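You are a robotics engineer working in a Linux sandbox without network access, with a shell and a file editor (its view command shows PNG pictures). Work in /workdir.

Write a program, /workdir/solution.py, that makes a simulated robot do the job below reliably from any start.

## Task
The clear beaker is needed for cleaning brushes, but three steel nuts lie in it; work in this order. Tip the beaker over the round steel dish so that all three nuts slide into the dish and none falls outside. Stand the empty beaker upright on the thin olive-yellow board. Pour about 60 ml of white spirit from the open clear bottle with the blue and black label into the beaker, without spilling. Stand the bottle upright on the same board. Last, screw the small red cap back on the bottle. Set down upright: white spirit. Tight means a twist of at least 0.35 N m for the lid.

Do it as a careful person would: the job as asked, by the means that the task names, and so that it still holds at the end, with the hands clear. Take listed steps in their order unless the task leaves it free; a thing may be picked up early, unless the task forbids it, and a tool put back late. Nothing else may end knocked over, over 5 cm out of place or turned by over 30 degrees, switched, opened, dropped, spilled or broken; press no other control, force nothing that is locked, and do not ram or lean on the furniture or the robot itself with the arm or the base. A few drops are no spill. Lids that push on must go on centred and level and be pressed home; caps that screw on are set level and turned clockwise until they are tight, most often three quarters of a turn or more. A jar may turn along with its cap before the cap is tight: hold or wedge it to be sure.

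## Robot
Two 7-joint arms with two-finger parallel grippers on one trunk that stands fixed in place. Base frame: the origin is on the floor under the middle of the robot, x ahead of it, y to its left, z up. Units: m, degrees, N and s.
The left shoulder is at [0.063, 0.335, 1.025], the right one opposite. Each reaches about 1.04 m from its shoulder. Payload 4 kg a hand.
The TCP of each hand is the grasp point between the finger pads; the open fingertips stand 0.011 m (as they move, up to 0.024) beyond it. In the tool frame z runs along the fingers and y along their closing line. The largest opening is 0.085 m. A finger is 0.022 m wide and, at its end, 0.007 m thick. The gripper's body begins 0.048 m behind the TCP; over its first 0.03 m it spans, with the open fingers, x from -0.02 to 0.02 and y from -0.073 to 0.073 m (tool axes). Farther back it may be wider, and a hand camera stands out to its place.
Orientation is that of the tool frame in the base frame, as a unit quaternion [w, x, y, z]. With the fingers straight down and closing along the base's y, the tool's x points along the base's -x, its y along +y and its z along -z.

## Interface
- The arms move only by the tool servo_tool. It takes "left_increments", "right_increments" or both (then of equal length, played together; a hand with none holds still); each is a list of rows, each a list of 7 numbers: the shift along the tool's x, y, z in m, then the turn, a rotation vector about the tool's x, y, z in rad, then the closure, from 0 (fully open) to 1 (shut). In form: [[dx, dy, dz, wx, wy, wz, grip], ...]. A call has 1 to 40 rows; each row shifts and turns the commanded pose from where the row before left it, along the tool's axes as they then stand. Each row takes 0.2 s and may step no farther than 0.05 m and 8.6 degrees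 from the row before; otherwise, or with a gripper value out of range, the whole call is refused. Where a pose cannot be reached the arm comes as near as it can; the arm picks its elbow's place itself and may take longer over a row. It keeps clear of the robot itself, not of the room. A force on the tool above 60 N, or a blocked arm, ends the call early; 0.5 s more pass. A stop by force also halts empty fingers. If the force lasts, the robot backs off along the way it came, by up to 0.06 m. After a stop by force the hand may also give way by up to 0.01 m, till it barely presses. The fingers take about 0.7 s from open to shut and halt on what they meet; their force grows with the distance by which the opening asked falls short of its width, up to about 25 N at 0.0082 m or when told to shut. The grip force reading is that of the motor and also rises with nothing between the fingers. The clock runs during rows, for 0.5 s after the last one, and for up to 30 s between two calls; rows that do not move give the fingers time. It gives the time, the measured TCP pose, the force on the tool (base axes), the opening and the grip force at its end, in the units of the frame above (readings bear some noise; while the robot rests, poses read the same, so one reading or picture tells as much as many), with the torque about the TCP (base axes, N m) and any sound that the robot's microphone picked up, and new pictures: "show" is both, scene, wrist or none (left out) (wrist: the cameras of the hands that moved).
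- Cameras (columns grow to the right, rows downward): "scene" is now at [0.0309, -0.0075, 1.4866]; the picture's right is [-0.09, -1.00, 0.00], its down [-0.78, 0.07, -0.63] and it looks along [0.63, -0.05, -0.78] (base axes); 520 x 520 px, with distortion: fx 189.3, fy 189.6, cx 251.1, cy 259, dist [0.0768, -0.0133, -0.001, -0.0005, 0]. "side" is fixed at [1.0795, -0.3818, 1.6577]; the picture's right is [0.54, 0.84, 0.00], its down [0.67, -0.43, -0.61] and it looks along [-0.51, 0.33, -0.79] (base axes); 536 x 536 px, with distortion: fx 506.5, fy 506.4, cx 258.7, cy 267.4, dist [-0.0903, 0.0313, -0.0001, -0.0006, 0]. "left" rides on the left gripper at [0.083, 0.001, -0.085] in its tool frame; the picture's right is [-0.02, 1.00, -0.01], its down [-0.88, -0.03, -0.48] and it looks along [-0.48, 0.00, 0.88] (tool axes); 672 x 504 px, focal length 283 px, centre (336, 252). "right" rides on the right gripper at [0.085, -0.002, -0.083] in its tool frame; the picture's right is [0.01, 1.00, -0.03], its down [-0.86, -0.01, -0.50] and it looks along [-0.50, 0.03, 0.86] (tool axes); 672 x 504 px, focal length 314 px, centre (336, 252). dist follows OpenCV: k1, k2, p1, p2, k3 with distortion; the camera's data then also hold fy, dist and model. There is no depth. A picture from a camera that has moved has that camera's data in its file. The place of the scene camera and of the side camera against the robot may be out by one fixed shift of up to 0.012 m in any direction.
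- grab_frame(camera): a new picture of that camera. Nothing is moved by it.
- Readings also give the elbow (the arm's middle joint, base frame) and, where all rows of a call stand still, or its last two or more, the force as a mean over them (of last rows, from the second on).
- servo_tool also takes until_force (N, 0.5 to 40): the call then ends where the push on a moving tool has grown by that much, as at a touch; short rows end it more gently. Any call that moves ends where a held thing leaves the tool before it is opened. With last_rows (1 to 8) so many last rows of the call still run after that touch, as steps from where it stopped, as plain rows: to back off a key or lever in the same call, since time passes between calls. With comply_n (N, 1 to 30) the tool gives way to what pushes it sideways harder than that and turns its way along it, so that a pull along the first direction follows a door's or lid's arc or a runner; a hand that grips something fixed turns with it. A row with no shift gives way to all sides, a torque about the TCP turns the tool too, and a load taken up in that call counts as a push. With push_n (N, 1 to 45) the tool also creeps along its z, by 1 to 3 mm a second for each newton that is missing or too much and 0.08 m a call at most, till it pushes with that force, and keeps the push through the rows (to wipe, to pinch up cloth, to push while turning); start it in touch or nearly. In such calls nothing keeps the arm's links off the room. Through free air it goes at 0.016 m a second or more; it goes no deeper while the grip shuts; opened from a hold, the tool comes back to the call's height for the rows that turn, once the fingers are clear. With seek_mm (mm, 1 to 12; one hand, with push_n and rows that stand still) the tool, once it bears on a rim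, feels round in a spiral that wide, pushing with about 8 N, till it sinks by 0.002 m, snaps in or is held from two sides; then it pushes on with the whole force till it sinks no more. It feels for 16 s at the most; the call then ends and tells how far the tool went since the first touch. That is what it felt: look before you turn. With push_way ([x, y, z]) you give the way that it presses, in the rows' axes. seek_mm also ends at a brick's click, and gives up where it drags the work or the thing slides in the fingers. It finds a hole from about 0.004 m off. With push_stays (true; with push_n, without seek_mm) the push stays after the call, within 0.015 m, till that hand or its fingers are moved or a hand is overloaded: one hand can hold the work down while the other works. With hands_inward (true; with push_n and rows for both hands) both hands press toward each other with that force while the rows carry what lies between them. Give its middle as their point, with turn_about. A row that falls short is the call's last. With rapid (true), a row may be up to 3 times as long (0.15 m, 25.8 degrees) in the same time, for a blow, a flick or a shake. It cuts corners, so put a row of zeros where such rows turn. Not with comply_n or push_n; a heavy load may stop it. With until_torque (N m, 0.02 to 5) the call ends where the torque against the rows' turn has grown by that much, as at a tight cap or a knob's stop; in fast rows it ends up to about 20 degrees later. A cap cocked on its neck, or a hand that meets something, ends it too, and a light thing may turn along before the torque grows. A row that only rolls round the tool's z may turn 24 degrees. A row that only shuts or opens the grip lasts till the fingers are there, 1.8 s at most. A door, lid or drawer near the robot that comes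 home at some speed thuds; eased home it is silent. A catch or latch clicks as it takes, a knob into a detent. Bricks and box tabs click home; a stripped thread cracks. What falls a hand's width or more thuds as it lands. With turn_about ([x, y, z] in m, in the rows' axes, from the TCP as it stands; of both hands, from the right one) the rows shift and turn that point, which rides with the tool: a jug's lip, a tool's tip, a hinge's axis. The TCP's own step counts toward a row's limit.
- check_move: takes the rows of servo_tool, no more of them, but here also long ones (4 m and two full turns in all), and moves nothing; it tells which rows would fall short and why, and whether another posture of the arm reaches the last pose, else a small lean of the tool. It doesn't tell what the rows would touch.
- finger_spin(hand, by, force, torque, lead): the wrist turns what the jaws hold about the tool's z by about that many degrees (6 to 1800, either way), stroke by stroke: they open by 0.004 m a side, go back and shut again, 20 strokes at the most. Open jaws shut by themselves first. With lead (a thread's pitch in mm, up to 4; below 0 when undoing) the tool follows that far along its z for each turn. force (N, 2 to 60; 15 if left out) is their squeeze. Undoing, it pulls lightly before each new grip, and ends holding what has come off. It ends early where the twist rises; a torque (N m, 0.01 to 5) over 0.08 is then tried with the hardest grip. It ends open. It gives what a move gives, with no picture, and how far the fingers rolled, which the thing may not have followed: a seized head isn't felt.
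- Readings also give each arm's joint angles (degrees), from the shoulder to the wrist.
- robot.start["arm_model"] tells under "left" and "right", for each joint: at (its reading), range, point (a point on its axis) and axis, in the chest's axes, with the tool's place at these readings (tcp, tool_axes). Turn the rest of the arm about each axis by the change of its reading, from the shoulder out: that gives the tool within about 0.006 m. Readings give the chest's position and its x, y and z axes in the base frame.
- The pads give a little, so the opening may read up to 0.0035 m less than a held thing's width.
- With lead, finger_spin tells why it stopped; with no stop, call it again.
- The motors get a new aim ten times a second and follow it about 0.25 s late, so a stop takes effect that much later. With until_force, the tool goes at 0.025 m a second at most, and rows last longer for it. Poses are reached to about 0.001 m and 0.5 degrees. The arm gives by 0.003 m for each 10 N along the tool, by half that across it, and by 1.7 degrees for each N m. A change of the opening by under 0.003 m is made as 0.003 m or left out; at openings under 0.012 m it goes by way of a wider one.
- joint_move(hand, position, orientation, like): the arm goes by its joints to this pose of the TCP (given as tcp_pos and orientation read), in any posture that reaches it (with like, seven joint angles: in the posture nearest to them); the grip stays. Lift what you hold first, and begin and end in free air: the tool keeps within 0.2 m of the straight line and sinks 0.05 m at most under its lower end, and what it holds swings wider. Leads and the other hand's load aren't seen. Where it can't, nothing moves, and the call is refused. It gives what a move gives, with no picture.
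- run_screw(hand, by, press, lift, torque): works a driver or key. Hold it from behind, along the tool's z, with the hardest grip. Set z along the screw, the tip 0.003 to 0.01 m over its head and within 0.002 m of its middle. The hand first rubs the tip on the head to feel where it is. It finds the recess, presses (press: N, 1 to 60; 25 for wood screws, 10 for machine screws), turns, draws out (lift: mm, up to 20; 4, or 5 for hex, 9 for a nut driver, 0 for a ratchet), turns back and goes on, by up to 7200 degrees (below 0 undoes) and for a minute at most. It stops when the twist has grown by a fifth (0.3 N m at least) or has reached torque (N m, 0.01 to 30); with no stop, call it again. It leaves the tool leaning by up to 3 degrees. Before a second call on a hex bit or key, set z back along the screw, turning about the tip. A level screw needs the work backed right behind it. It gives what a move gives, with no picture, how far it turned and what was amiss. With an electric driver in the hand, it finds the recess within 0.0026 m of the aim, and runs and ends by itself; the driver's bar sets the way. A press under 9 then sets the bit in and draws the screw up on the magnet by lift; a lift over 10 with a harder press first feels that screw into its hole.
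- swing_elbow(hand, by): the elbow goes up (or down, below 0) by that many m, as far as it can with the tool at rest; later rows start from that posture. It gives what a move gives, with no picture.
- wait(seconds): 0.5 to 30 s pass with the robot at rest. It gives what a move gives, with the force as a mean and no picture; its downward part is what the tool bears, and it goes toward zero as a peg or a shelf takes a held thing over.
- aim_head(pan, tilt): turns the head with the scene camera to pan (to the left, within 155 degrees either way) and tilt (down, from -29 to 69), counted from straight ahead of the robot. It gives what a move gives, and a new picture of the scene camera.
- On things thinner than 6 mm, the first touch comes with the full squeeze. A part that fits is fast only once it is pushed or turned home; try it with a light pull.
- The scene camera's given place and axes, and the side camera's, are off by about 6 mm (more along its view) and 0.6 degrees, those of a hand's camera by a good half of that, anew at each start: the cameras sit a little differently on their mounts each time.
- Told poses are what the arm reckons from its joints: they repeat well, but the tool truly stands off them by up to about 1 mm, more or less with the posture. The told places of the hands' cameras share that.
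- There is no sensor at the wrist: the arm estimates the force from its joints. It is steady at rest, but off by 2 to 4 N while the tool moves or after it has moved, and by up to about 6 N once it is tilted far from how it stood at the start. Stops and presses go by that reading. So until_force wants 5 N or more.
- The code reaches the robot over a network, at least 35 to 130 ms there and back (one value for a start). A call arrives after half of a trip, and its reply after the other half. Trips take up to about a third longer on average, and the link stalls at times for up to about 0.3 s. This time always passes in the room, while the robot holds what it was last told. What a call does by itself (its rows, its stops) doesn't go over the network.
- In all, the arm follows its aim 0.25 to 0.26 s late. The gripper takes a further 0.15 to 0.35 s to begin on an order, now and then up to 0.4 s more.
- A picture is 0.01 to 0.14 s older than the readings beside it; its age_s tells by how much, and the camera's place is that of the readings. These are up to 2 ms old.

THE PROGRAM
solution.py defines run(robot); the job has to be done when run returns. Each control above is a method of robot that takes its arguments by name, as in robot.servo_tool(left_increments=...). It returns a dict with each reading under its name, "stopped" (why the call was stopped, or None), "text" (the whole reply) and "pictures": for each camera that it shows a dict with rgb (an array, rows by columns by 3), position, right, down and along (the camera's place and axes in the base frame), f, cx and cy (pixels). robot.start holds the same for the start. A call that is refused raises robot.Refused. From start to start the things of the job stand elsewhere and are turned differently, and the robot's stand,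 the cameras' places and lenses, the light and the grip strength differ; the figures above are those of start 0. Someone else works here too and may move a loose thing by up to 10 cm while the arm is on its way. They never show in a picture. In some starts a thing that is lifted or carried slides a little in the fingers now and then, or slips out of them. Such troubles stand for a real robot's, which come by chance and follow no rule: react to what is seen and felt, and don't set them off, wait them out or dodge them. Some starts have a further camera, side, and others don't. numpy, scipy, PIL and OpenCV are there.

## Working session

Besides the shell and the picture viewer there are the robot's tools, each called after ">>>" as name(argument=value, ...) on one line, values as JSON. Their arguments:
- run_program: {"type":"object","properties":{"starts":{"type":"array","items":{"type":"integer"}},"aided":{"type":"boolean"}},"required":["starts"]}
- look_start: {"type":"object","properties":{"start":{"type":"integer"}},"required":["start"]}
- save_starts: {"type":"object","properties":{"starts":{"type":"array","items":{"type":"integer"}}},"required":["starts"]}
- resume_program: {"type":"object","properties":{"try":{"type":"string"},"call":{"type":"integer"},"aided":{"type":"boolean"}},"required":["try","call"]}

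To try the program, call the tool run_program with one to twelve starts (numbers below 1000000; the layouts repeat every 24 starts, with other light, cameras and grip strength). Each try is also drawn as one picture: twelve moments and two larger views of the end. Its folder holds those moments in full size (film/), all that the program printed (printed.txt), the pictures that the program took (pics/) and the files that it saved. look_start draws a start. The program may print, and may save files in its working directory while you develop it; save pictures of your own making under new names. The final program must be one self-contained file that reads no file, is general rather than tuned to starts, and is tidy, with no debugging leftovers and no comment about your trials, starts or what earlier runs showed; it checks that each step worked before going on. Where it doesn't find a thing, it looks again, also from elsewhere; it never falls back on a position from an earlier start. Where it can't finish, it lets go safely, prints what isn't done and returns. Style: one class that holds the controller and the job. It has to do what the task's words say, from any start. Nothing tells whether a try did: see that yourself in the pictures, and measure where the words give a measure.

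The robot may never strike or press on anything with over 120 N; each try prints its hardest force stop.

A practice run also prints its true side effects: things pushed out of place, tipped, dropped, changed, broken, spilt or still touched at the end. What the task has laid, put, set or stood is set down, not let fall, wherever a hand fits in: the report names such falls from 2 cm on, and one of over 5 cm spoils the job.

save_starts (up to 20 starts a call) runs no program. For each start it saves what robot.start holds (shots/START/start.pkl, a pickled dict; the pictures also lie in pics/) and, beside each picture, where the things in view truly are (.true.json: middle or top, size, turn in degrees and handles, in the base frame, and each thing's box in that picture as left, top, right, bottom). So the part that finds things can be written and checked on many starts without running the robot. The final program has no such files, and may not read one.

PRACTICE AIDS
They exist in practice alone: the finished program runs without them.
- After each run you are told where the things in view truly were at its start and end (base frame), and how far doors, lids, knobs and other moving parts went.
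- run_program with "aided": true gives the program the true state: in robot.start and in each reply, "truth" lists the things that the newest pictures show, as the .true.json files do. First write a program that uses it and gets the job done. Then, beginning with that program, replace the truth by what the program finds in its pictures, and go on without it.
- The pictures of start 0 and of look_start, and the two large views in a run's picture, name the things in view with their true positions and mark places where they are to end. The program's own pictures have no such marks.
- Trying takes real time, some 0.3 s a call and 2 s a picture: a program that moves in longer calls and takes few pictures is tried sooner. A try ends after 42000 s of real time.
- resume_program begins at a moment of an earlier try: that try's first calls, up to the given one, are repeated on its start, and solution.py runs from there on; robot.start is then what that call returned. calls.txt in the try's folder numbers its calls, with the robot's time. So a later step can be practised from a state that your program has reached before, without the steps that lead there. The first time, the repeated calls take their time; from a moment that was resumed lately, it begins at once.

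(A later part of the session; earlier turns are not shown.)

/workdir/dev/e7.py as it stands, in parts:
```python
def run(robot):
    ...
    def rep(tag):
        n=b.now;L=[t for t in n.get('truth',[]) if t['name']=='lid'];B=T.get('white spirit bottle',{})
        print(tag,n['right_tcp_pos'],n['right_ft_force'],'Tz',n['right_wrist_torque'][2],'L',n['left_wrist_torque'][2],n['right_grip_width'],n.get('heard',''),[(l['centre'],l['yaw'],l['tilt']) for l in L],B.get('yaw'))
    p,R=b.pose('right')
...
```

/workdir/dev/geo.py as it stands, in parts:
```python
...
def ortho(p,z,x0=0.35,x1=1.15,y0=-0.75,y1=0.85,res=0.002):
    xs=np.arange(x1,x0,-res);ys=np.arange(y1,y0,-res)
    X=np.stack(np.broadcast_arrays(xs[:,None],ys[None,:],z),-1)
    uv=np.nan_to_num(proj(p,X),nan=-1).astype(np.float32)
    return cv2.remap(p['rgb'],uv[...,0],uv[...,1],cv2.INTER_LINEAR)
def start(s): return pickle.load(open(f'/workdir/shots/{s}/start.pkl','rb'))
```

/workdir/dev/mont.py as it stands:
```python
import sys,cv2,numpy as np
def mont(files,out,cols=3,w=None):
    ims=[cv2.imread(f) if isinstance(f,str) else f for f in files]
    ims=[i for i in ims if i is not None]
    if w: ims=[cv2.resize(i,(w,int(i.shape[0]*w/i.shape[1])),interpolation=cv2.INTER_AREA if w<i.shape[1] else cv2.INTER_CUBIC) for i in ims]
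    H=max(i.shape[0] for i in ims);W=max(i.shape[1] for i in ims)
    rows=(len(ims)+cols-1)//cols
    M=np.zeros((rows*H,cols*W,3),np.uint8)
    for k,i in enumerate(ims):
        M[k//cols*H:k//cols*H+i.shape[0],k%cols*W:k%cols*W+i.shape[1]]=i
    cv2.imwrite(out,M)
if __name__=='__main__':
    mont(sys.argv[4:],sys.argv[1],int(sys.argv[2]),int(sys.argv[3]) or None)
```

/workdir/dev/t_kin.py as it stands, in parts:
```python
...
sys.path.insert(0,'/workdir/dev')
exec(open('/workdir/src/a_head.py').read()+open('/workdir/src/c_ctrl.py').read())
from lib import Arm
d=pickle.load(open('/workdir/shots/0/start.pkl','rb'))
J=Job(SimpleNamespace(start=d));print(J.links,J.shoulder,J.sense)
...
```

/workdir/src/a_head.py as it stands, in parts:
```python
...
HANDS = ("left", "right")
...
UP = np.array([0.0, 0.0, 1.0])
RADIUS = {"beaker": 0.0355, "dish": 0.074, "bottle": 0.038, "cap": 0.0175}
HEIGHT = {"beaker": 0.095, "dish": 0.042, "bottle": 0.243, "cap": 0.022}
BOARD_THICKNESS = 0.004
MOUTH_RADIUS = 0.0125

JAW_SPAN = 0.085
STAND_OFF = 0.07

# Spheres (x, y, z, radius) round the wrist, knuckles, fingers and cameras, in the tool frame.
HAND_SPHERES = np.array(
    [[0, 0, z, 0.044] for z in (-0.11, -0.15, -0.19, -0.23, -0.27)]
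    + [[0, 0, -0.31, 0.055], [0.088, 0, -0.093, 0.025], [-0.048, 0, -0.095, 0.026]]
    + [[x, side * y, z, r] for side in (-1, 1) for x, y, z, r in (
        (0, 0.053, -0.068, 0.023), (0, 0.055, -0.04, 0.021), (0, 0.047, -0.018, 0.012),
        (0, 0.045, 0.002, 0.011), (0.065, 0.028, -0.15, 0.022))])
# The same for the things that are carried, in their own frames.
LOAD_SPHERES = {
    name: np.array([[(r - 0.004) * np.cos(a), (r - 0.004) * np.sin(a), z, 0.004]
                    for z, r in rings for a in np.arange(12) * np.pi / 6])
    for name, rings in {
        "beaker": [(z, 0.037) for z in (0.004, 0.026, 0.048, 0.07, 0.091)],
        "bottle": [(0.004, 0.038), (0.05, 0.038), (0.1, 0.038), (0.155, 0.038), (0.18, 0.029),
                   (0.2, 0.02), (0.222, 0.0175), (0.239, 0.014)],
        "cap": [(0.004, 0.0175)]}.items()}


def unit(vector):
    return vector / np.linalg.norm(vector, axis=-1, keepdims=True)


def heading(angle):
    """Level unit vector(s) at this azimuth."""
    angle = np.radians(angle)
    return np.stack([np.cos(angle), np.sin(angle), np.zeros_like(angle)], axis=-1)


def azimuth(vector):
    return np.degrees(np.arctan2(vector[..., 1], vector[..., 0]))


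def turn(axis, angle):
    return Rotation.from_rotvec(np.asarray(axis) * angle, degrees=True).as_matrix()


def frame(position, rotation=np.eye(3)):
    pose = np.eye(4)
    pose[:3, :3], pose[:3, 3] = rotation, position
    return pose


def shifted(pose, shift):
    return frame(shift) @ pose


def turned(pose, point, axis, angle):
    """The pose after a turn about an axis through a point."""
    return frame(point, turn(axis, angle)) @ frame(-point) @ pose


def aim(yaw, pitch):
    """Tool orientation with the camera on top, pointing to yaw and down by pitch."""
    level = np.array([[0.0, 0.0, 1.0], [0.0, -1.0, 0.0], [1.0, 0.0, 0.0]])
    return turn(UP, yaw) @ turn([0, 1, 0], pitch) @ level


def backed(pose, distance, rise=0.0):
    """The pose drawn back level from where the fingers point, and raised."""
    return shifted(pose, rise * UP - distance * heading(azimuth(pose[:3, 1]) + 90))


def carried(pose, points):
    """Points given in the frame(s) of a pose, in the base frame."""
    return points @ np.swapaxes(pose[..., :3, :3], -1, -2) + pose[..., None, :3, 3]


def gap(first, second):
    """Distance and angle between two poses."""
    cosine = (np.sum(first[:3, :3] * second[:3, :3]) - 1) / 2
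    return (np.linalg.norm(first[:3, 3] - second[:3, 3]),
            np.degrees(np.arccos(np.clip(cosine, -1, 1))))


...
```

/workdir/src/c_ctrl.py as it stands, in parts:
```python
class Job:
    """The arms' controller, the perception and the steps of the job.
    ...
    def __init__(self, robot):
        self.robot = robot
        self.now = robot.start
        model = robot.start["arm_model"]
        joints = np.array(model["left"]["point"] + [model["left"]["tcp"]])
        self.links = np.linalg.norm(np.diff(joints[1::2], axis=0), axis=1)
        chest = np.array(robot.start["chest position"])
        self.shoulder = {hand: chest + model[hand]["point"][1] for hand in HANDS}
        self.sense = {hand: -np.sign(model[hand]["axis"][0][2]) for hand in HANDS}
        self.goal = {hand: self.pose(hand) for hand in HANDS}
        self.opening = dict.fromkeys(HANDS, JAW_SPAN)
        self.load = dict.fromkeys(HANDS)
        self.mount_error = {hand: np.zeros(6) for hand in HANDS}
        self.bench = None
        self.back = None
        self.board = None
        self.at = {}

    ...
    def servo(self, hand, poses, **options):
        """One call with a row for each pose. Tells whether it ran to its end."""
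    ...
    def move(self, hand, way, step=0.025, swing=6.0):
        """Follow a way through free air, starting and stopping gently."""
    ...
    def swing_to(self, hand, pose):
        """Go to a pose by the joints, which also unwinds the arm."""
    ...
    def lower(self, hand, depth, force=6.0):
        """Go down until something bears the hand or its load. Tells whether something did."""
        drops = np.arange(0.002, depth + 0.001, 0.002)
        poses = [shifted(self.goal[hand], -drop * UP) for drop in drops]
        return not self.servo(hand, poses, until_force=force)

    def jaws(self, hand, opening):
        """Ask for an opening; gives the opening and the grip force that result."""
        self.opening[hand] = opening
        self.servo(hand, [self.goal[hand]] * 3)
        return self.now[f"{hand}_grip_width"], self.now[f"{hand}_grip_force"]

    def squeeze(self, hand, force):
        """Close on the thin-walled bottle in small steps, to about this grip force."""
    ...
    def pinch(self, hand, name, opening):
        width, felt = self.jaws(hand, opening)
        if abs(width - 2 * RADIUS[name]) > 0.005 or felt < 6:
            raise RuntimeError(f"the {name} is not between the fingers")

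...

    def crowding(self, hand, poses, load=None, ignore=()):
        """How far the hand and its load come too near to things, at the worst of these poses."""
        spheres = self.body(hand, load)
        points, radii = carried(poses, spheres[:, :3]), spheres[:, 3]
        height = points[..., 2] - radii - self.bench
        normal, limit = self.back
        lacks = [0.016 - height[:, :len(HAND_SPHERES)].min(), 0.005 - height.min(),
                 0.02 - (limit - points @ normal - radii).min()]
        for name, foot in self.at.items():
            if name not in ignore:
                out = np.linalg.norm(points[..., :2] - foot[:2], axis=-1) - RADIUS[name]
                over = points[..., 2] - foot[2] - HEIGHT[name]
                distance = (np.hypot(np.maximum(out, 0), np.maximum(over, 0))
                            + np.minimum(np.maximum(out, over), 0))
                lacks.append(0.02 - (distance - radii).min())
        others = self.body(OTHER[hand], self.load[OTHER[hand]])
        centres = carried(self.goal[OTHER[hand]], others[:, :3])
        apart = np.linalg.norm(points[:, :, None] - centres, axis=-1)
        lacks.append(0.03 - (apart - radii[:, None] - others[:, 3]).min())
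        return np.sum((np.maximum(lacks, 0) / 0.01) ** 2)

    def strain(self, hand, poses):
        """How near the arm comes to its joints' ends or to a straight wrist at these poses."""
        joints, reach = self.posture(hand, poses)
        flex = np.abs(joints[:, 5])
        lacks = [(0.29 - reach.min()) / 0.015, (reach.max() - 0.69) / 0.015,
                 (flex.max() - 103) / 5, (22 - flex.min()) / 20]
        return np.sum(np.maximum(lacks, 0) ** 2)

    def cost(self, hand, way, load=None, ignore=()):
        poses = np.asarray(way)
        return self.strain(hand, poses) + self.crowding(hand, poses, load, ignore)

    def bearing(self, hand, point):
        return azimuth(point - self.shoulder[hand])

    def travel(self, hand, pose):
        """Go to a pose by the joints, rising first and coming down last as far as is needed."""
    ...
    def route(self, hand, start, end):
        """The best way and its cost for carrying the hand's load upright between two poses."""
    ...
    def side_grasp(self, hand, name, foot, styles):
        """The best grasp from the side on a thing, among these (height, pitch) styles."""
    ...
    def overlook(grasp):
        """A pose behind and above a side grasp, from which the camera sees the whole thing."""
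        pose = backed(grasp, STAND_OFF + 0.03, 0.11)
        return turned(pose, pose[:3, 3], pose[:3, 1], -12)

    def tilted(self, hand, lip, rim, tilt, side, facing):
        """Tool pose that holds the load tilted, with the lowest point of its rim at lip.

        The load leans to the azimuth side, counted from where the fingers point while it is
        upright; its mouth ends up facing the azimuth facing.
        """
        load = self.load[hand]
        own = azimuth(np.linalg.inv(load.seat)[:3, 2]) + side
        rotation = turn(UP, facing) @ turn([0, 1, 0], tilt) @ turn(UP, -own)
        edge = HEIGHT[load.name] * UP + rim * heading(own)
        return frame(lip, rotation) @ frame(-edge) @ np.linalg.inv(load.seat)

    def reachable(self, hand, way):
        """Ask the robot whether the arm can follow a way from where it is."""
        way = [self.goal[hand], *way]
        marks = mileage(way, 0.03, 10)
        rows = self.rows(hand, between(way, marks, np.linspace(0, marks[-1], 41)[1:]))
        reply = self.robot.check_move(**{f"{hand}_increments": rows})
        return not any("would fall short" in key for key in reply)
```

```bash
cd /workdir && python3 - <<'E'
import re
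s=open('src/c_ctrl.py').read()
a=s.index("    def tilted(");b=s.index("    def reachable(")
s=s[:a]+'''    def upright(self, hand, foot, yaw):
        """Tool pose that holds the load upright on this spot, the fingers pointing to yaw."""
        tool = np.linalg.inv(self.load[hand].seat)
        return frame(foot, turn(UP, yaw - pointing(tool))) @ tool

    def tilted(self, hand, target, stage, side, yaw):
        """Tool pose that holds the load tilted toward a target, the fingers pointing to yaw.

        The stage is the tilt, the lip's height over the target and how far short of it the
        lip stays. The load leans to the azimuth side, counted from the fingers.
        """
        tilt, height, short = stage
        name, tool = self.load[hand].name, np.linalg.inv(self.load[hand].seat)
        lip = HEIGHT[name] * UP + MOUTH[name] * heading(0)
        tool = frame(-lip, turn(UP, -pointing(tool) - side)) @ tool
        tool = frame(-short * heading(0), turn([0, 1, 0], tilt)) @ tool
        return frame(target + height * UP, turn(UP, yaw - azimuth(tool[:3, 2]))) @ tool

    def tipping(self, hand, name, stages, sides):
        """The best (side, yaw) for tipping the hand's load over a thing."""
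        target, plans = self.at[name], []
        for (rank, side), skew in product(enumerate(sides), range(-50, 51, 10)):
            style = side, self.bearing(hand, target) + skew
            way = [self.tilted(hand, target, stage, *style) for stage in stages]
            plans.append((self.cost(hand, way, self.load[hand]) + (skew / 60) ** 2 + 0.3 * rank,
                          style))
        return min(plans)[1]

'''+s[b:]
open('src/c_ctrl.py','w').write(s)
s=open('src/a_head.py').read()
s=s.replace('MOUTH_RADIUS = 0.0125\n','MOUTH = {"beaker": 0.035, "bottle": 0.0125}\nCAP_SEAT = 0.227\n')
s=s.replace('''def backed(pose, distance, rise=0.0):
    """The pose drawn back level from where the fingers point, and raised."""
    return shifted(pose, rise * UP - distance * heading(azimuth(pose[:3, 1]) + 90))
''','''def pointing(pose):
    """The yaw of a tool whose jaws close level."""
    return azimuth(pose[:3, 1]) + 90


def backed(pose, distance, rise=0.0):
    """The pose drawn back level from where the fingers point, and raised."""
    return shifted(pose, rise * UP - distance * heading(pointing(pose)))
''')
s=s.replace('''STAND_OFF = 0.07
''','''STAND_OFF = 0.07
CARRY_HEIGHT = 0.018

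# Where each hand looks at the bench from: (place, yaw, pitch). It rests at the first.
LOOKOUTS = {
    "right": [((0.50, -0.33, 1.10), 0, 50), ((0.50, -0.10, 1.08), 25, 35),
              ((0.53, -0.12, 1.10), -15, 60)],
    "left": [((0.50, 0.36, 1.08), 0, 50), ((0.52, 0.10, 1.05), -35, 35),
             ((0.55, 0.16, 1.04), 10, 60)]}
# Grasps from the side: (height over the foot, pitch), the best first.
BEAKER_GRASPS = [(0.053, 20), (0.058, 30)]
BOTTLE_GRASPS = [(0.10, 12), (0.11, 22)]
STEADYING_GRASPS = [(0.085, 12), (0.11, 15), (0.125, 25)]
# Grasps on the cap: (pitch, turn of one stroke).
CAP_GRASPS = [(90, 160), (75, 120), (60, 90), (50, 80), (45, 70), (40, 60)]
# Tipping: (tilt, height of the lip over the receiver's foot, lip short of its middle).
TIP_STAGES = np.array([
    (0, 0.12, 0.11), (30, 0.11, 0.06), (60, 0.092, 0.03), (75, 0.08, 0.022), (90, 0.066, 0.02),
    (100, 0.052, 0.02), (110, 0.042, 0.02), (120, 0.038, 0.02), (130, 0.036, 0.02)])
POUR_STAGES = np.array([
    (0, 0.265, 0.11), (30, 0.25, 0.05), (50, 0.195, 0.02), (60, 0.165, 0.014),
    (70, 0.132, 0.014), (78, 0.114, 0.014), (86, 0.112, 0.014), (100, 0.112, 0.014)])
''')
open('src/a_head.py','w').write(s)
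E
cat > src/e_job.py <<'E'

    # ---------------------------------------------------------------- handling

    def lookout(self, hand, index=0):
        place, yaw, pitch = LOOKOUTS[hand][index]
        return frame(place, aim(yaw, pitch))

    def approach(self, hand, name, styles):
        """Bring the open fingers round a standing thing, watching it on the way."""
        for _ in range(4):
            grasp = self.side_grasp(hand, name, self.at[name], styles)
            self.travel(hand, self.overlook(grasp))
            if self.track(name, hand) > 0.02:
                continue
            grasp[:2, 3] = self.at[name][:2]
            self.move(hand, [backed(grasp, STAND_OFF + 0.015, 0.03), backed(grasp, STAND_OFF)])
            if self.track(name, hand) > 0.012:
                self.move(hand, [self.overlook(grasp)])
                continue
            grasp[:2, 3] = self.at[name][:2]
            self.move(hand, [backed(grasp, STAND_OFF - 0.015), grasp], step=0.012)
            if self.track(name, hand) < 0.008:
                return
            self.withdraw(hand)
        raise RuntimeError(f"the {name} does not stay in one place")

    def withdraw(self, hand):
        """Open the fingers and take them from round a standing thing."""
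        self.jaws(hand, JAW_SPAN)
        grasp = self.goal[hand]
        self.move(hand, [backed(grasp, STAND_OFF), self.overlook(grasp)], step=0.018)

    def close_on(self, hand, name):
        if name == "bottle":
            self.squeeze(hand, 14)
        else:
            self.pinch(hand, name, 0.0)
        across = self.goal[hand][:3, 1]
        self.at[name] += across * (across @ (self.pose(hand)[:3, 3] - self.at[name]))

    def lift(self, hand, name):
        """Grip the thing between the fingers and raise it a little."""
        self.close_on(hand, name)
        seat = np.linalg.inv(self.pose(hand)) @ frame(self.at.pop(name))
        self.load[hand] = SimpleNamespace(name=name, seat=seat)
        self.move(hand, [shifted(self.goal[hand], CARRY_HEIGHT * UP)], step=0.008)
        self.check_load(hand)

    def take(self, hand, name, styles):
        if self.load[hand] is None:
            self.approach(hand, name, styles)
            self.lift(hand, name)

    def carry(self, hand, pose):
        self.move(hand, self.route(hand, self.goal[hand], pose)[1], step=0.02)
        self.check_load(hand)

    def spot(self, name):
        """Where on the board a thing is to stand; the bottle gets the end that is handier."""
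        ends = [self.board.middle + side * (self.board.length / 2 - 0.054) * self.board.axis
                for side in (-1, 1)]
        shun = self.shoulder["right"] if name == "beaker" else self.at["beaker"]
        return max(ends, key=lambda end: np.linalg.norm(end - shun))

    def on_board(self, name):
        offset = self.at[name] - self.board.middle
        along, across = abs(offset @ self.board.axis), abs(offset @ np.cross(UP, self.board.axis))
        return max(along - self.board.length / 2, across - self.board.width / 2) < -0.03

    def set_down(self, hand):
        """Lower the load till it stands, and let go of it."""
        if not self.lower(hand, CARRY_HEIGHT + 0.02):
            raise RuntimeError("nothing bears the load")
        load, self.load[hand] = self.load[hand], None
        self.at[load.name] = (self.pose(hand) @ load.seat)[:3, 3]
        self.jaws(hand, JAW_SPAN)
        self.move(hand, [backed(self.goal[hand], STAND_OFF, 0.002)], step=0.015)

    def put_on_board(self, hand):
        name = self.load[hand].name
        for _ in range(4):
            spot, plans = self.spot(name), []
            for skew in range(-60, 61, 10):
                pose = self.upright(hand, spot, self.bearing(hand, spot) + skew)
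                way = [backed(pose, share * STAND_OFF) for share in (0, 0.5, 1)]
                plans.append((self.cost(hand, way) + (skew / 60) ** 2, pointing(pose)))
            hover = self.upright(hand, spot + (CARRY_HEIGHT - 0.004) * UP, min(plans)[1])
            if gap(self.goal[hand], hover)[0] < 0.006:
                break
            self.carry(hand, hover)
            self.track_board()
        self.move(hand, [self.upright(hand, spot + 0.01 * UP, pointing(self.goal[hand]))])
        self.set_down(hand)
        self.track(name, hand)
        self.move(hand, [backed(self.goal[hand], 0.02, 0.03)])
        if not self.on_board(name):
            raise RuntimeError(f"the {name} does not stand on the board")

    def bring_over(self, hand, name, stages, sides):
        """Carry the load to a receiver and tilt it through all stages up to 60 degrees."""
        for _ in range(4):
            style = self.tipping(hand, name, stages, sides)
            self.carry(hand, self.tilted(hand, self.at[name], stages[0], *style))
            if self.track(name, *HANDS) > 0.015:
                continue
            way = [self.tilted(hand, self.at[name], stage, *style)
                   for stage in stages if stage[0] <= 60]
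            self.move(hand, way, step=0.02, swing=5)
            self.check_load(hand)
            if self.track(name, *HANDS) < 0.015:
                return style
            self.move(hand, way[::-1], step=0.02, swing=5)
        raise RuntimeError(f"the {name} does not stay in one place")

    # ---------------------------------------------------------------- the job

    def empty_beaker(self):
        self.take("left", "beaker", BEAKER_GRASPS)
        style = self.bring_over("left", "dish", TIP_STAGES, (45, 35, 55, -45))
        way = [self.tilted("left", self.at["dish"], stage, *style) for stage in TIP_STAGES]
        self.move("left", way[2:5], swing=5)
        self.move("left", way[5:], swing=2)
        self.now = self.robot.wait(seconds=0.5)
        emptied = self.beaker_is_empty()
        self.move("left", way[::-1], step=0.02)
        if not emptied:
            raise RuntimeError("a nut is still in the beaker")

    def stand_beaker(self):
        self.take("left", "beaker", BEAKER_GRASPS)
        self.put_on_board("left")

    def watch_beaker(self):
        """Put the left camera where it sees the beaker's wall and the bottle's mouth."""
        foot, plans = self.at["beaker"], []
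        for skew in range(-40, 21, 10):
            pose = backed(frame(foot, aim(self.bearing("left", foot) + skew, 5)), 0.10, 0.075)
            plans.append((self.cost("left", [pose]) + ((skew + 10) / 40) ** 2, pose))
        self.travel("left", min(plans, key=lambda plan: plan[0])[1])
        self.track("beaker", "left")

    def pour(self):
        self.watch_beaker()
        self.take("right", "bottle", BOTTLE_GRASPS)
        style = self.bring_over("right", "beaker", POUR_STAGES, (70, 80, 60, 50))
        self.meter(style)
        way = [self.tilted("right", self.at["beaker"], stage, *style) for stage in POUR_STAGES]
        self.move("right", way[3::-1], step=0.02, swing=5)

    def stand_bottle(self):
        self.travel("left", self.lookout("left", 1))
        self.take("right", "bottle", BOTTLE_GRASPS)
        self.put_on_board("right")

    def cap_plan(self):
        """The best grasp on the cap, and the yaws at which a stroke begins and ends."""
        cap, neck, plans = self.at["cap"], self.at["bottle"] + CAP_SEAT * UP, []
        for rank, (pitch, stroke) in enumerate(CAP_GRASPS):
            sine, cosine = np.sin(np.radians(pitch)), np.cos(np.radians(pitch))
            tool = frame([-0.012 * cosine, 0, 0.004 + 0.023 * sine + 0.011 * cosine], aim(0, pitch))
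            picks, strokes = [], []
            for skew in range(-90, 91, 15):
                grasp = frame(cap, turn(UP, self.bearing("right", cap) + skew)) @ tool
                way = [grasp, shifted(grasp, 0.05 * UP), shifted(grasp, 0.11 * UP)]
                picks.append((self.cost("right", way, ignore=["cap"], floor=0) + (skew / 90) ** 2,
                              grasp))
                yaws = self.bearing("right", neck) + skew + np.linspace(stroke, -stroke, 5) / 2
                way = [frame(neck, turn(UP, yaw)) @ tool for yaw in yaws]
                strokes.append((self.cost("right", way, ignore=["bottle"]) + (skew / 90) ** 2,
                                yaws[[0, -1]]))
            pick, swing = (min(each, key=lambda plan: plan[0]) for each in (picks, strokes))
            plans.append((pick[0] + swing[0] + 0.3 * rank, pick[1], swing[1]))
        return min(plans, key=lambda plan: plan[0])[1:]

    def take_cap(self):
        """Pick up the cap; gives the yaws at which a stroke begins and ends."""
        for _ in range(4):
            grasp, yaws = self.cap_plan()
            self.travel("right", shifted(grasp, 0.11 * UP))
            if self.track("cap", "right") > 0.02:
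                continue
            grasp, yaws = self.cap_plan()
            place, self.opening["right"] = self.at["cap"], 0.062
            self.move("right", [shifted(grasp, 0.03 * UP)], step=0.02)
            if self.track("cap", "right") > 0.012:
                continue
            grasp = shifted(grasp, self.at["cap"] - place)
            self.move("right", [shifted(grasp, 0.02 * UP), grasp], step=0.008)
            if self.track("cap", "right") < 0.004:
                self.lift("right", "cap")
                return yaws
        raise RuntimeError("the cap does not stay in one place")

    def seat_cap(self, yaw):
        """Set the cap level on the neck."""
        def over(clearance):
            return self.upright("right", self.at["bottle"] + (CAP_SEAT + clearance) * UP, yaw)

        self.travel("right", over(0.06))
        for _ in range(4):
            self.check_load("right")
            self.track("bottle", "right")
            self.move("right", [over(0.04), over(0.022)], step=0.01)
            touched = self.lower("right", 0.034, force=7)
            if touched and abs(self.pose("right")[2, 3] - over(0)[2, 3]) < 0.007:
                return
            self.move("right", [over(0.06)], step=0.01)
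        raise RuntimeError("the cap does not go on the neck")

    def twist(self, angle, **options):
        """Turn the right hand about the neck, following the thread."""
        angles = np.linspace(0, angle, int(abs(angle) / 6) + 2)[1:]
        poses = [shifted(turned(self.goal["right"], self.neck, UP, each), each / 360 * 0.003 * UP)
                 for each in angles]
        return self.servo("right", poses, **options)

    def screw_cap(self, stroke):
        """Turn the cap stroke by stroke till the hand on the bottle feels that it is tight."""
        self.neck = (self.goal["right"] @ self.load["right"].seat)[:3, 3]
        self.load["right"] = None
        parts, total = int(np.ceil(stroke / 45)), 0
        while total < 900:
            idle, begin = self.now["left_wrist_torque"][2], pointing(self.goal["right"])
            for _ in range(parts):
                self.twist(-stroke / parts, until_torque=1.2)
                total += stroke / parts
                if idle - self.now["left_wrist_torque"][2] > 0.42:
                    return total
            self.jaws("right", 0.048)
            self.twist((begin - pointing(self.goal["right"])) % 360)
            self.pinch("right", "cap", 0.0)
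        raise RuntimeError("the cap does not get tight")

    def cap_bottle(self):
        self.travel("right", self.lookout("right"))
        self.approach("left", "bottle", STEADYING_GRASPS)
        self.close_on("left", "bottle")
        begin, end = self.take_cap()
        self.seat_cap(begin)
        self.screw_cap(begin - end)
        self.jaws("right", 0.062)
        self.move("right", [shifted(self.goal["right"], 0.06 * UP)], step=0.015)
        self.withdraw("left")
        self.travel("right", self.lookout("right"))
        self.travel("left", self.lookout("left", 1))
        self.track("bottle", *HANDS)
        self.track("beaker", *HANDS)

    def recover(self):
        """After a mishap: note what has left a hand, and take the empty hands clear."""
        for hand in HANDS:
            load = self.load[hand]
            if load is not None and not self.holds(hand):
                foot = (self.pose(hand) @ load.seat)[:3, 3]
                self.at[load.name], self.load[hand] = np.array([*foot[:2], self.bench]), None
            if self.load[hand] is None and self.opening[hand] < JAW_SPAN:
                self.withdraw(hand)

    def holds(self, hand):
        width, felt = self.jaws(hand, self.opening[hand])
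        return felt > 5 and width > 1.5 * RADIUS[self.load[hand].name]

    def run(self):
        steps = [("find the things", self.survey),
                 ("tip the nuts into the dish", self.empty_beaker),
                 ("stand the beaker on the board", self.stand_beaker),
                 ("pour 60 ml of white spirit", self.pour),
                 ("stand the bottle on the board", self.stand_bottle),
                 ("screw the cap on", self.cap_bottle)]
        mishaps = 0
        while steps and mishaps < 3:
            try:
                steps[0][1]()
                steps.pop(0)
                mishaps = 0
            except (LookupError, RuntimeError, self.robot.Refused) as trouble:
                print(f"Could not {steps[0][0]}: {trouble}")
                mishaps += 1
                self.recover()
        print("Not done: " + "; ".join(what for what, _ in steps) if steps else "The job is done.")


def run(robot):
    Job(robot).run()
E
python3 - <<'E'
s=open('/workdir/src/c_ctrl.py').read()
s=s.replace("def crowding(self, hand, poses, load=None, ignore=()):","def crowding(self, hand, poses, load=None, ignore=(), floor=0.016):")
s=s.replace("lacks = [0.016 - height","lacks = [floor - height")
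s=s.replace("""    def cost(self, hand, way, load=None, ignore=()):
        poses = np.asarray(way)
        return self.strain(hand, poses) + self.crowding(hand, poses, load, ignore)""","""    def cost(self, hand, way, load=None, **allowances):
        poses = np.asarray(way)
        return self.strain(hand, poses) + self.crowding(hand, poses, load, **allowances)""")
open('/workdir/src/c_ctrl.py','w').write(s)
import pickle
d=pickle.load(open('/workdir/shots/0/start.pkl','rb'));print(d['arm_model']['right']['range'])
E
cat > dev/t_back.py <<'E'
from geo import *
from mont import mont
A=[]
for s in (0,5,10,21,22,15):
    d=start(s);p=d['pictures']['scene']
    A.append(np.clip(ortho(p,.76,.35,1.25,-.8,.9,.003)[...,::-1]*1.5,0,255).astype(np.uint8))
mont(A,'/tmp/a.png',2)
E
cd dev && python3 t_back.py
```

```text
[[-175.0, 175.0], [-126.0, 126.0], [-175.0, 175.0], [2.0, 145.0], [-175.0, 175.0], [-117.0, 117.0], [-175.0, 175.0]]
```

View /tmp/a.png

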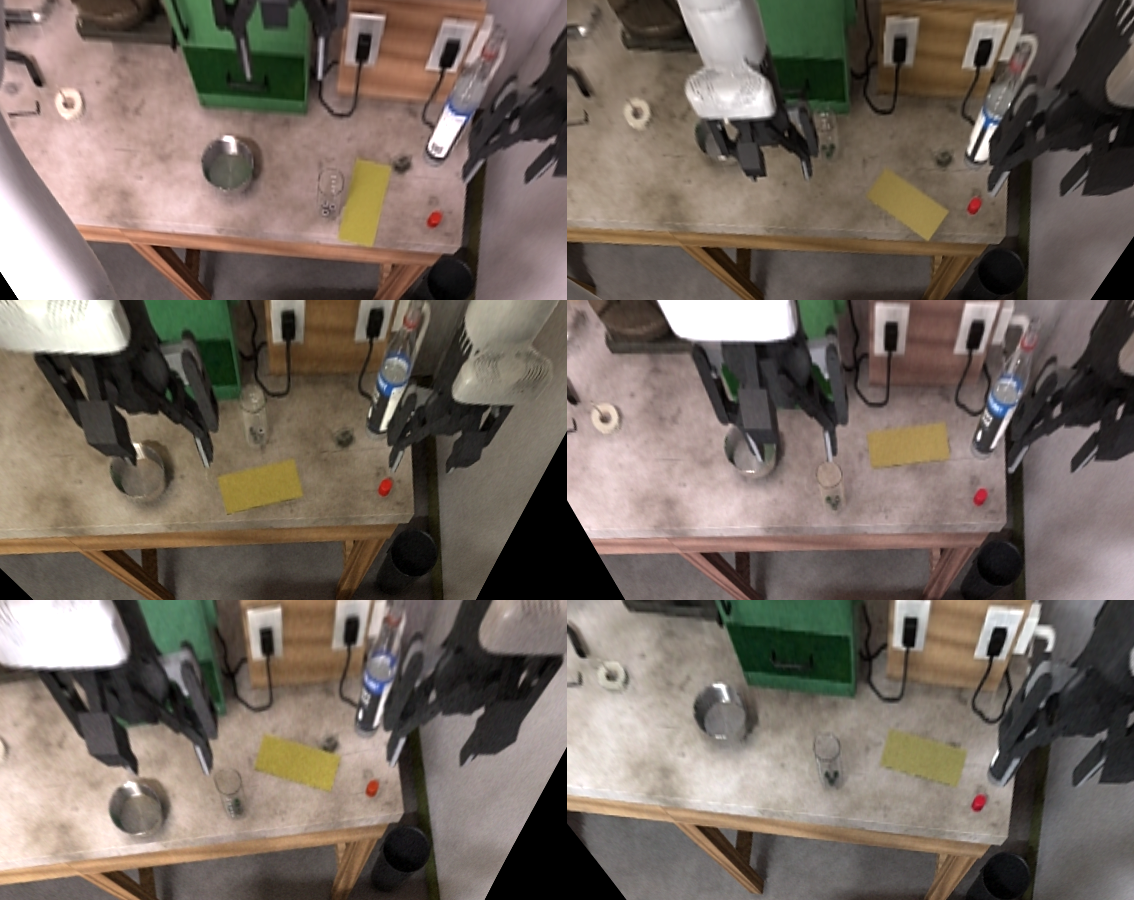

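```bash
cd /workdir && cat > src/d_see.py <<'E'

    # ---------------------------------------------------------------- perception

    @staticmethod
    def view(hand, picture):
        axes = np.column_stack([picture["right"], picture["down"], picture["along"]])
        return SimpleNamespace(hand=hand, rgb=picture["rgb"].astype(np.float32), focal=picture["f"],
                               centre=np.array([picture["cx"], picture["cy"]]),
                               told=frame(picture["position"], axes))

    def look(self, hand):
        return self.view(hand, self.robot.grab_frame(camera=hand)["pictures"][hand])

    def camera(self, view):
        error = self.mount_error[view.hand]
        return view.told @ frame(error[:3], Rotation.from_rotvec(error[3:]).as_matrix())

    def project(self, view, points):
        camera = self.camera(view)
        local = (points - camera[:3, 3]) @ camera[:3, :3]
        return view.centre + view.focal * local[..., :2] / np.maximum(local[..., 2:], 1e-3)

    def sample(self, view, image, points):
        """The image's values at a two-dimensional array of points; nan outside the picture."""
        pixels = np.clip(self.project(view, points), -9, 9999).astype(np.float32)
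        return cv2.remap(image, pixels, None, cv2.INTER_LINEAR, borderValue=(np.nan,) * 4)

    def find_back(self, views):
        """The front of the green machine limits how far the hands may reach."""
        grid = np.dstack([*np.mgrid[0.6:1.25:0.005, -0.3:0.9:0.005], np.full((130, 240), self.bench)])
        votes = 0
        for view in views:
            red, green, blue = np.moveaxis(self.sample(view, view.rgb, grid), -1, 0)
            votes = votes + (green > 1.4 * red + 4) * (green > 1.1 * blue)
        points = grid[cv2.medianBlur(np.uint8(votes >= 2), 5) > 0]
        depths = points @ heading(np.arange(-16, 17)).T
        fronts = np.percentile(depths, 0.3, axis=0)
        best = np.argmax(np.sum(depths < fronts + 0.015, axis=0))
        self.back = heading(best - 16), fronts[best] - 0.045

    def survey(self):
        views = [self.view(hand, self.robot.start["pictures"][hand]) for hand in HANDS]
        for hand in LOOKOUTS:
            self.swing_to(hand, self.lookout(hand))
        for hand, index in product(LOOKOUTS, (1, 2, 0)):
            self.swing_to(hand, self.lookout(hand, index))
            views.append(self.look(hand))
        self.calibrate(views)
        self.find_back(views)
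        self.find_things(views)
E
cat > dev/wrap.py <<'E'


# ======== practice wrapper
import pickle, time, traceback, inspect
np.set_printoptions(precision=4, suppress=True, linewidth=170)
NAMES = {'beaker': 'lab beaker', 'dish': 'steel parts dish', 'bottle': 'white spirit bottle', 'cap': 'lid', 'board': 'painted hardboard offcut'}
class Spy:
    def __init__(s, r):
        s.r = r; s.start = r.start; s.Refused = r.Refused; s.log = []; s.T = {}; s.n = 0; s.clock = 0; s.fresh = {}
        s.note('start', {}, r.start)
    def note(s, name, kw, rep):
        tag = '/'.join(f.function for f in inspect.stack(0)[2:12][::-1] if f.function not in ('run', 'call', '<module>', '<listcomp>', 'main'))
        d = {k: v for k, v in rep.items() if k not in ('pictures', 'text')}
        d['cams'] = {c: {k: v for k, v in p.items() if k != 'rgb'} for c, p in (rep.get('pictures') or {}).items()}
        s.log.append(dict(n=s.n, call=name, kw=kw, tag=tag, rep=d))
        s.clock = rep.get('clock', s.clock)
        if rep.get('pictures'):
            for t in rep.get('truth') or []:
                s.T[t['name']] = t; s.fresh[t['name']] = s.n
            s.nuts = [t['centre'] for t in rep.get('truth') or [] if 'nut' in t['name']]
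        if rep.get('heard'): print('  HEARD', s.n, tag, rep['heard'])
        if rep.get('stopped') and 'as much as was asked' not in rep['stopped']: print('  STOP', s.n, tag, rep['stopped'][:110])
        for k in rep:
            if 'out of reach' in k: print('  REACH', s.n, tag, k[:60], str(rep[k])[:60])
    def __getattr__(s, name):
        def call(**kw):
            s.n += 1
            try: rep = getattr(s.r, name)(**kw)
            except s.Refused as e:
                print('  REFUSED', s.n, name, str(e)[:150]); raise
            s.note(name, kw, rep); return rep
        return call
def tfoot(t): return np.array([*t['centre'][:2], t['foot_top_z'][0]])
class Stub(Job):
    def calibrate(s, views): s.bench = s.robot.T[NAMES['board']]['foot_top_z'][0]
    def find_things(s, views):
        for n in RADIUS: s.at[n] = tfoot(s.robot.T[NAMES[n]])
        s.setboard(); print('back', azimuth(s.back[0]).round(), round(s.back[1], 3))
    def setboard(s):
        t = s.robot.T[NAMES['board']]
        m = np.array([*t['centre'][:2], s.bench + .004])
        if s.board and np.linalg.norm(m - s.board.middle) > .002: print('  MOVED board', s.robot.n, m - s.board.middle)
        s.board = SimpleNamespace(middle=m, axis=heading(t['yaw'] + 90), length=t['size'][1], width=t['size'][0])
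    def track_board(s):
        for h in HANDS: s.look(h)
        s.setboard()
    def track(s, name, *hands):
        n0 = s.robot.n
        for h in hands: s.look(h)
        for c in ('scene', OTHER[hands[0]]):
            if s.robot.fresh[NAMES[name]] <= n0: s.robot.grab_frame(camera=c)
        t = s.robot.T[NAMES[name]]
        if s.robot.fresh[NAMES[name]] <= n0: print('  unseen', name, s.robot.n); return 0
        old, s.at[name] = s.at[name], tfoot(t)
        d = np.linalg.norm((old - s.at[name])[:2])
        if d > .003 or t['tilt'] > 2: print('  MOVED', name, s.robot.n, s.robot.log[-1]['tag'], s.at[name] - old, t['tilt'])
        return d
    def check_load(s, hand):
        n0 = s.robot.n
        for h in HANDS: s.look(h)
        L = s.load[hand]; t = s.robot.T[NAMES[L.name]]; P = s.pose(hand) @ L.seat
        if s.robot.fresh[NAMES[L.name]] > n0:
            e = np.array(t['centre']) - carried(P, HEIGHT[L.name] / 2 * UP[None])[0]
            dt = t['tilt'] - np.degrees(np.arccos(min(1, P[2, 2])))
            if np.linalg.norm(e) > .003 or abs(dt) > 2: print('  INHAND', L.name, s.robot.n, s.robot.log[-1]['tag'], (P[:3, :3].T @ e).round(3), round(dt), s.now[hand + '_grip_width'], s.now[hand + '_grip_force'])
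        if s.now[hand + '_grip_width'] < 1.5 * RADIUS[L.name] or s.now[hand + '_grip_force'] < 5: raise RuntimeError('lost ' + L.name)
    def beaker_is_empty(s):
        for h in HANDS[::-1]: s.look(h)
        print('nuts', (np.array(s.robot.nuts).reshape(-1, 3) - s.at['dish']).round(3).tolist())
        return True
    def meter(s, style):
        way = [s.tilted('right', s.at['beaker'], st, *style) for st in POUR_STAGES[3:]]
        print('pour reachable', s.reachable('right', way), 'grip', s.now['right_grip_width'], s.now['right_grip_force'])
    def screw_cap(s, stroke):
        T = s.robot.T
        def rep(tag):
            s.look('right'); s.look('left'); L, B = T['lid'], T[NAMES['bottle']]
            print(tag, np.array(L['centre']) - tfoot(B), L['yaw'], L['tilt'], 'bottle', B['yaw'], B['tilt'], s.now['left_grip_width'], s.now['left_grip_force'])
        rep('seated'); r = Job.screw_cap(s, stroke); rep('screwed %s' % r)
def logged(name):
    def f(s, *a, **k):
        out = getattr(Job, name)(s, *a, **k)
        if name == 'route' and out[0] > 2: print('  route cost %.1f' % out[0], s.robot.n)
        if name == 'tipping':
            way = [s.tilted(a[0], s.at[a[1]], st, *out) for st in a[2]]
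            print(' tipping', a[1], out[0], round(out[1]), 'cost %.1f' % s.cost(a[0], way, s.load[a[0]]))
        if name == 'side_grasp':
            c = s.cost(a[0], [out, backed(out, .035), backed(out, .07), s.overlook(out)], ignore=[a[1]])
            if c > 1: print(' grasp', a[0], a[1], round(pointing(out)), 'cost %.1f' % c)
        if name == 'cap_plan': print(' cap plan pitch', round(np.degrees(np.arcsin(-out[0][2, 2] * .99999))), 'yaw', round(pointing(out[0])), out[1].round())
        return out
    return f
for _n in ('route', 'tipping', 'side_grasp', 'cap_plan'): setattr(Stub, _n, logged(_n))
def run(robot):
    spy = Spy(robot); t0 = time.time()
    try:
        job = Stub(spy); job.run()
        print({n: job.on_board(n) for n in ('beaker', 'bottle') if n in job.at})
    except Exception: traceback.print_exc(limit=-3)
    finally:
        pickle.dump(spy.log, open('log.pkl', 'wb')); print('calls', spy.n, 'clock', spy.clock, 'real', round(time.time() - t0))
E
cat > dev/build.sh <<'E'
#!/bin/sh
# usage: build.sh [extra files appended]
cd /workdir && cat src/*.py "$@" > solution.py && python3 -c "import solution"
E
chmod +x dev/build.sh && dev/build.sh dev/wrap.py && echo ok
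```

```text
ok
```

>>> run_program(starts=[0,9], aided=true)

```text
start 0: the program ran to its end; ended at 242 s after 165 calls; force stops 0; side effects: white spirit/cap is still touched; picture: runs/012_start0/film.png
truly, at the start (base frame, m): lab beaker middle [0.609, -0.076, 0.808], turned 63.0 degrees; steel parts dish middle [0.711, 0.217, 0.781], turned -148.0 degrees; painted hardboard offcut middle [0.632, -0.186, 0.762], turned -103.0 degrees; white spirit bottle middle [0.775, -0.398, 0.882], turned 116.0 degrees; extractor switch middle [0.881, 0.041, 1.049], turned to -0.0 degrees (shut 0.0, open 50.0); lid middle [0.575, -0.393, 0.771], turned -141.0 degrees
truly, at the end (base frame, m): lab beaker middle [0.701, -0.202, 0.812], turned 60.0 degrees; steel parts dish middle [0.711, 0.217, 0.781], turned -148.0 degrees; painted hardboard offcut middle [0.632, -0.187, 0.762], turned -103.0 degrees; white spirit bottle middle [0.566, -0.172, 0.886], turned 110.0 degrees; lid middle [0.51, -0.329, 1.087], turned -126.0 degrees; extractor switch middle [0.881, 0.041, 1.049], turned to -0.0 degrees (shut 0.0, open 50.0); drill plug middle [0.94, -0.154, 0.875], turned -94.0 degrees
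truly, parts that move: extractor switch turns from 0 (shut) to 50 (open) degrees: -0 at the start, -0 to -0 on the way, -0 at the end; filter door turns from 0 (shut) to 110 (open) degrees: 0 at the start, 0 to 0 on the way, 0 at the end; dust drawer slides from 0 (shut) to 90 (open) mm: 0 at the start, 0 to 0 on the way, 0 at the end; extractor fan turns from 0 (shut) to 360 (open) degrees: 0 at the start, 0 to 0 on the way, 0 at the end; table crank turns from 0 (shut) to 8000 (open) degrees: -0 at the start, -0 to -0 on the way, -0 at the end
back -5.0 0.847
 tipping dish 45 10 cost 6.6
nuts [[-0.049, -0.006, 0.018], [-0.044, 0.017, 0.018], [-0.023, 0.017, 0.018]]
 tipping beaker 70 -9 cost 1.1
  route cost 3.2 66
pour reachable True grip 0.0683 14.8
 cap plan pitch 90 yaw -7 [ 97. -63.]
 cap plan pitch 90 yaw -7 [ 97. -63.]
Could not screw the cap on: the cap does not go on the neck
Could not screw the cap on: 'cap'
Could not screw the cap on: 'cap'
Not done: screw the cap on
{'beaker': np.True_, 'bottle': np.True_}
calls 165 clock 241.7 real 373

start 9: the program ran to its end; ended at 233 s after 142 calls; force stops 0; side effects: none; picture: runs/012_start9/film.png
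truly, at the start (base frame, m): lab beaker middle [0.611, 0.084, 0.802], turned -43.0 degrees; steel parts dish middle [0.738, 0.358, 0.775], turned 90.0 degrees; painted hardboard offcut middle [0.74, -0.139, 0.756], turned -136.0 degrees; white spirit bottle middle [0.784, -0.374, 0.876], turned 142.0 degrees
truly, at the end (base frame, m): lab beaker middle [0.787, -0.188, 0.806], turned -24.0 degrees; steel parts dish middle [0.738, 0.358, 0.775], turned 90.0 degrees; steel nut middle [0.692, 0.362, 0.776], turned 140.0 degrees; steel nut middle [0.735, 0.367, 0.776], turned -176.0 degrees; steel nut middle [0.727, 0.408, 0.772], turned -140.0 degrees; painted hardboard offcut middle [0.74, -0.138, 0.756], turned -136.0 degrees; white spirit bottle middle [0.693, -0.089, 0.88], turned 161.0 degrees; lid middle [0.693, -0.089, 0.994], turned 106.0 degrees; extractor switch middle [0.903, 0.081, 1.043], turned to -0.0 degrees (shut 0.0, open 50.0); filter door middle [0.926, 0.198, 0.956], turned to 0.0 degrees (shut 0.0, open 110.0)
truly, parts that move: extractor switch turns from 0 (shut) to 50 (open) degrees: -0 at the start, -0 to -0 on the way, -0 at the end; filter door turns from 0 (shut) to 110 (open) degrees: 0 at the start, 0 to 0 on the way, 0 at the end; dust drawer slides from 0 (shut) to 90 (open) mm: 0 at the start, 0 to 0 on the way, 0 at the end; extractor fan turns from 0 (shut) to 360 (open) degrees: 0 at the start, 0 to 0 on the way, 0 at the end; table crank turns from 0 (shut) to 8000 (open) degrees: -0 at the start, -0 to -0 on the way, -0 at the end
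back -4.0 0.88
 tipping dish 45 22 cost 6.7
nuts [[-0.046, 0.004, 0.022], [-0.003, 0.009, 0.022], [-0.011, 0.05, 0.018]]
 tipping beaker 70 -19 cost 1.0
pour reachable True grip 0.0684 14.6
 cap plan pitch 60 yaw -33 [ 66. -24.]
 cap plan pitch 60 yaw -33 [ 66. -24.]
seated [0.    0.    0.239] 13.0 0 bottle 162.0 0 0.0669 13.2
screwed 270.0 [0.001 0.    0.236] 105.0 0 bottle 159.0 0 0.0669 13.0
The job is done.
{'beaker': np.True_, 'bottle': np.True_}
calls 142 clock 232.6 real 375
```

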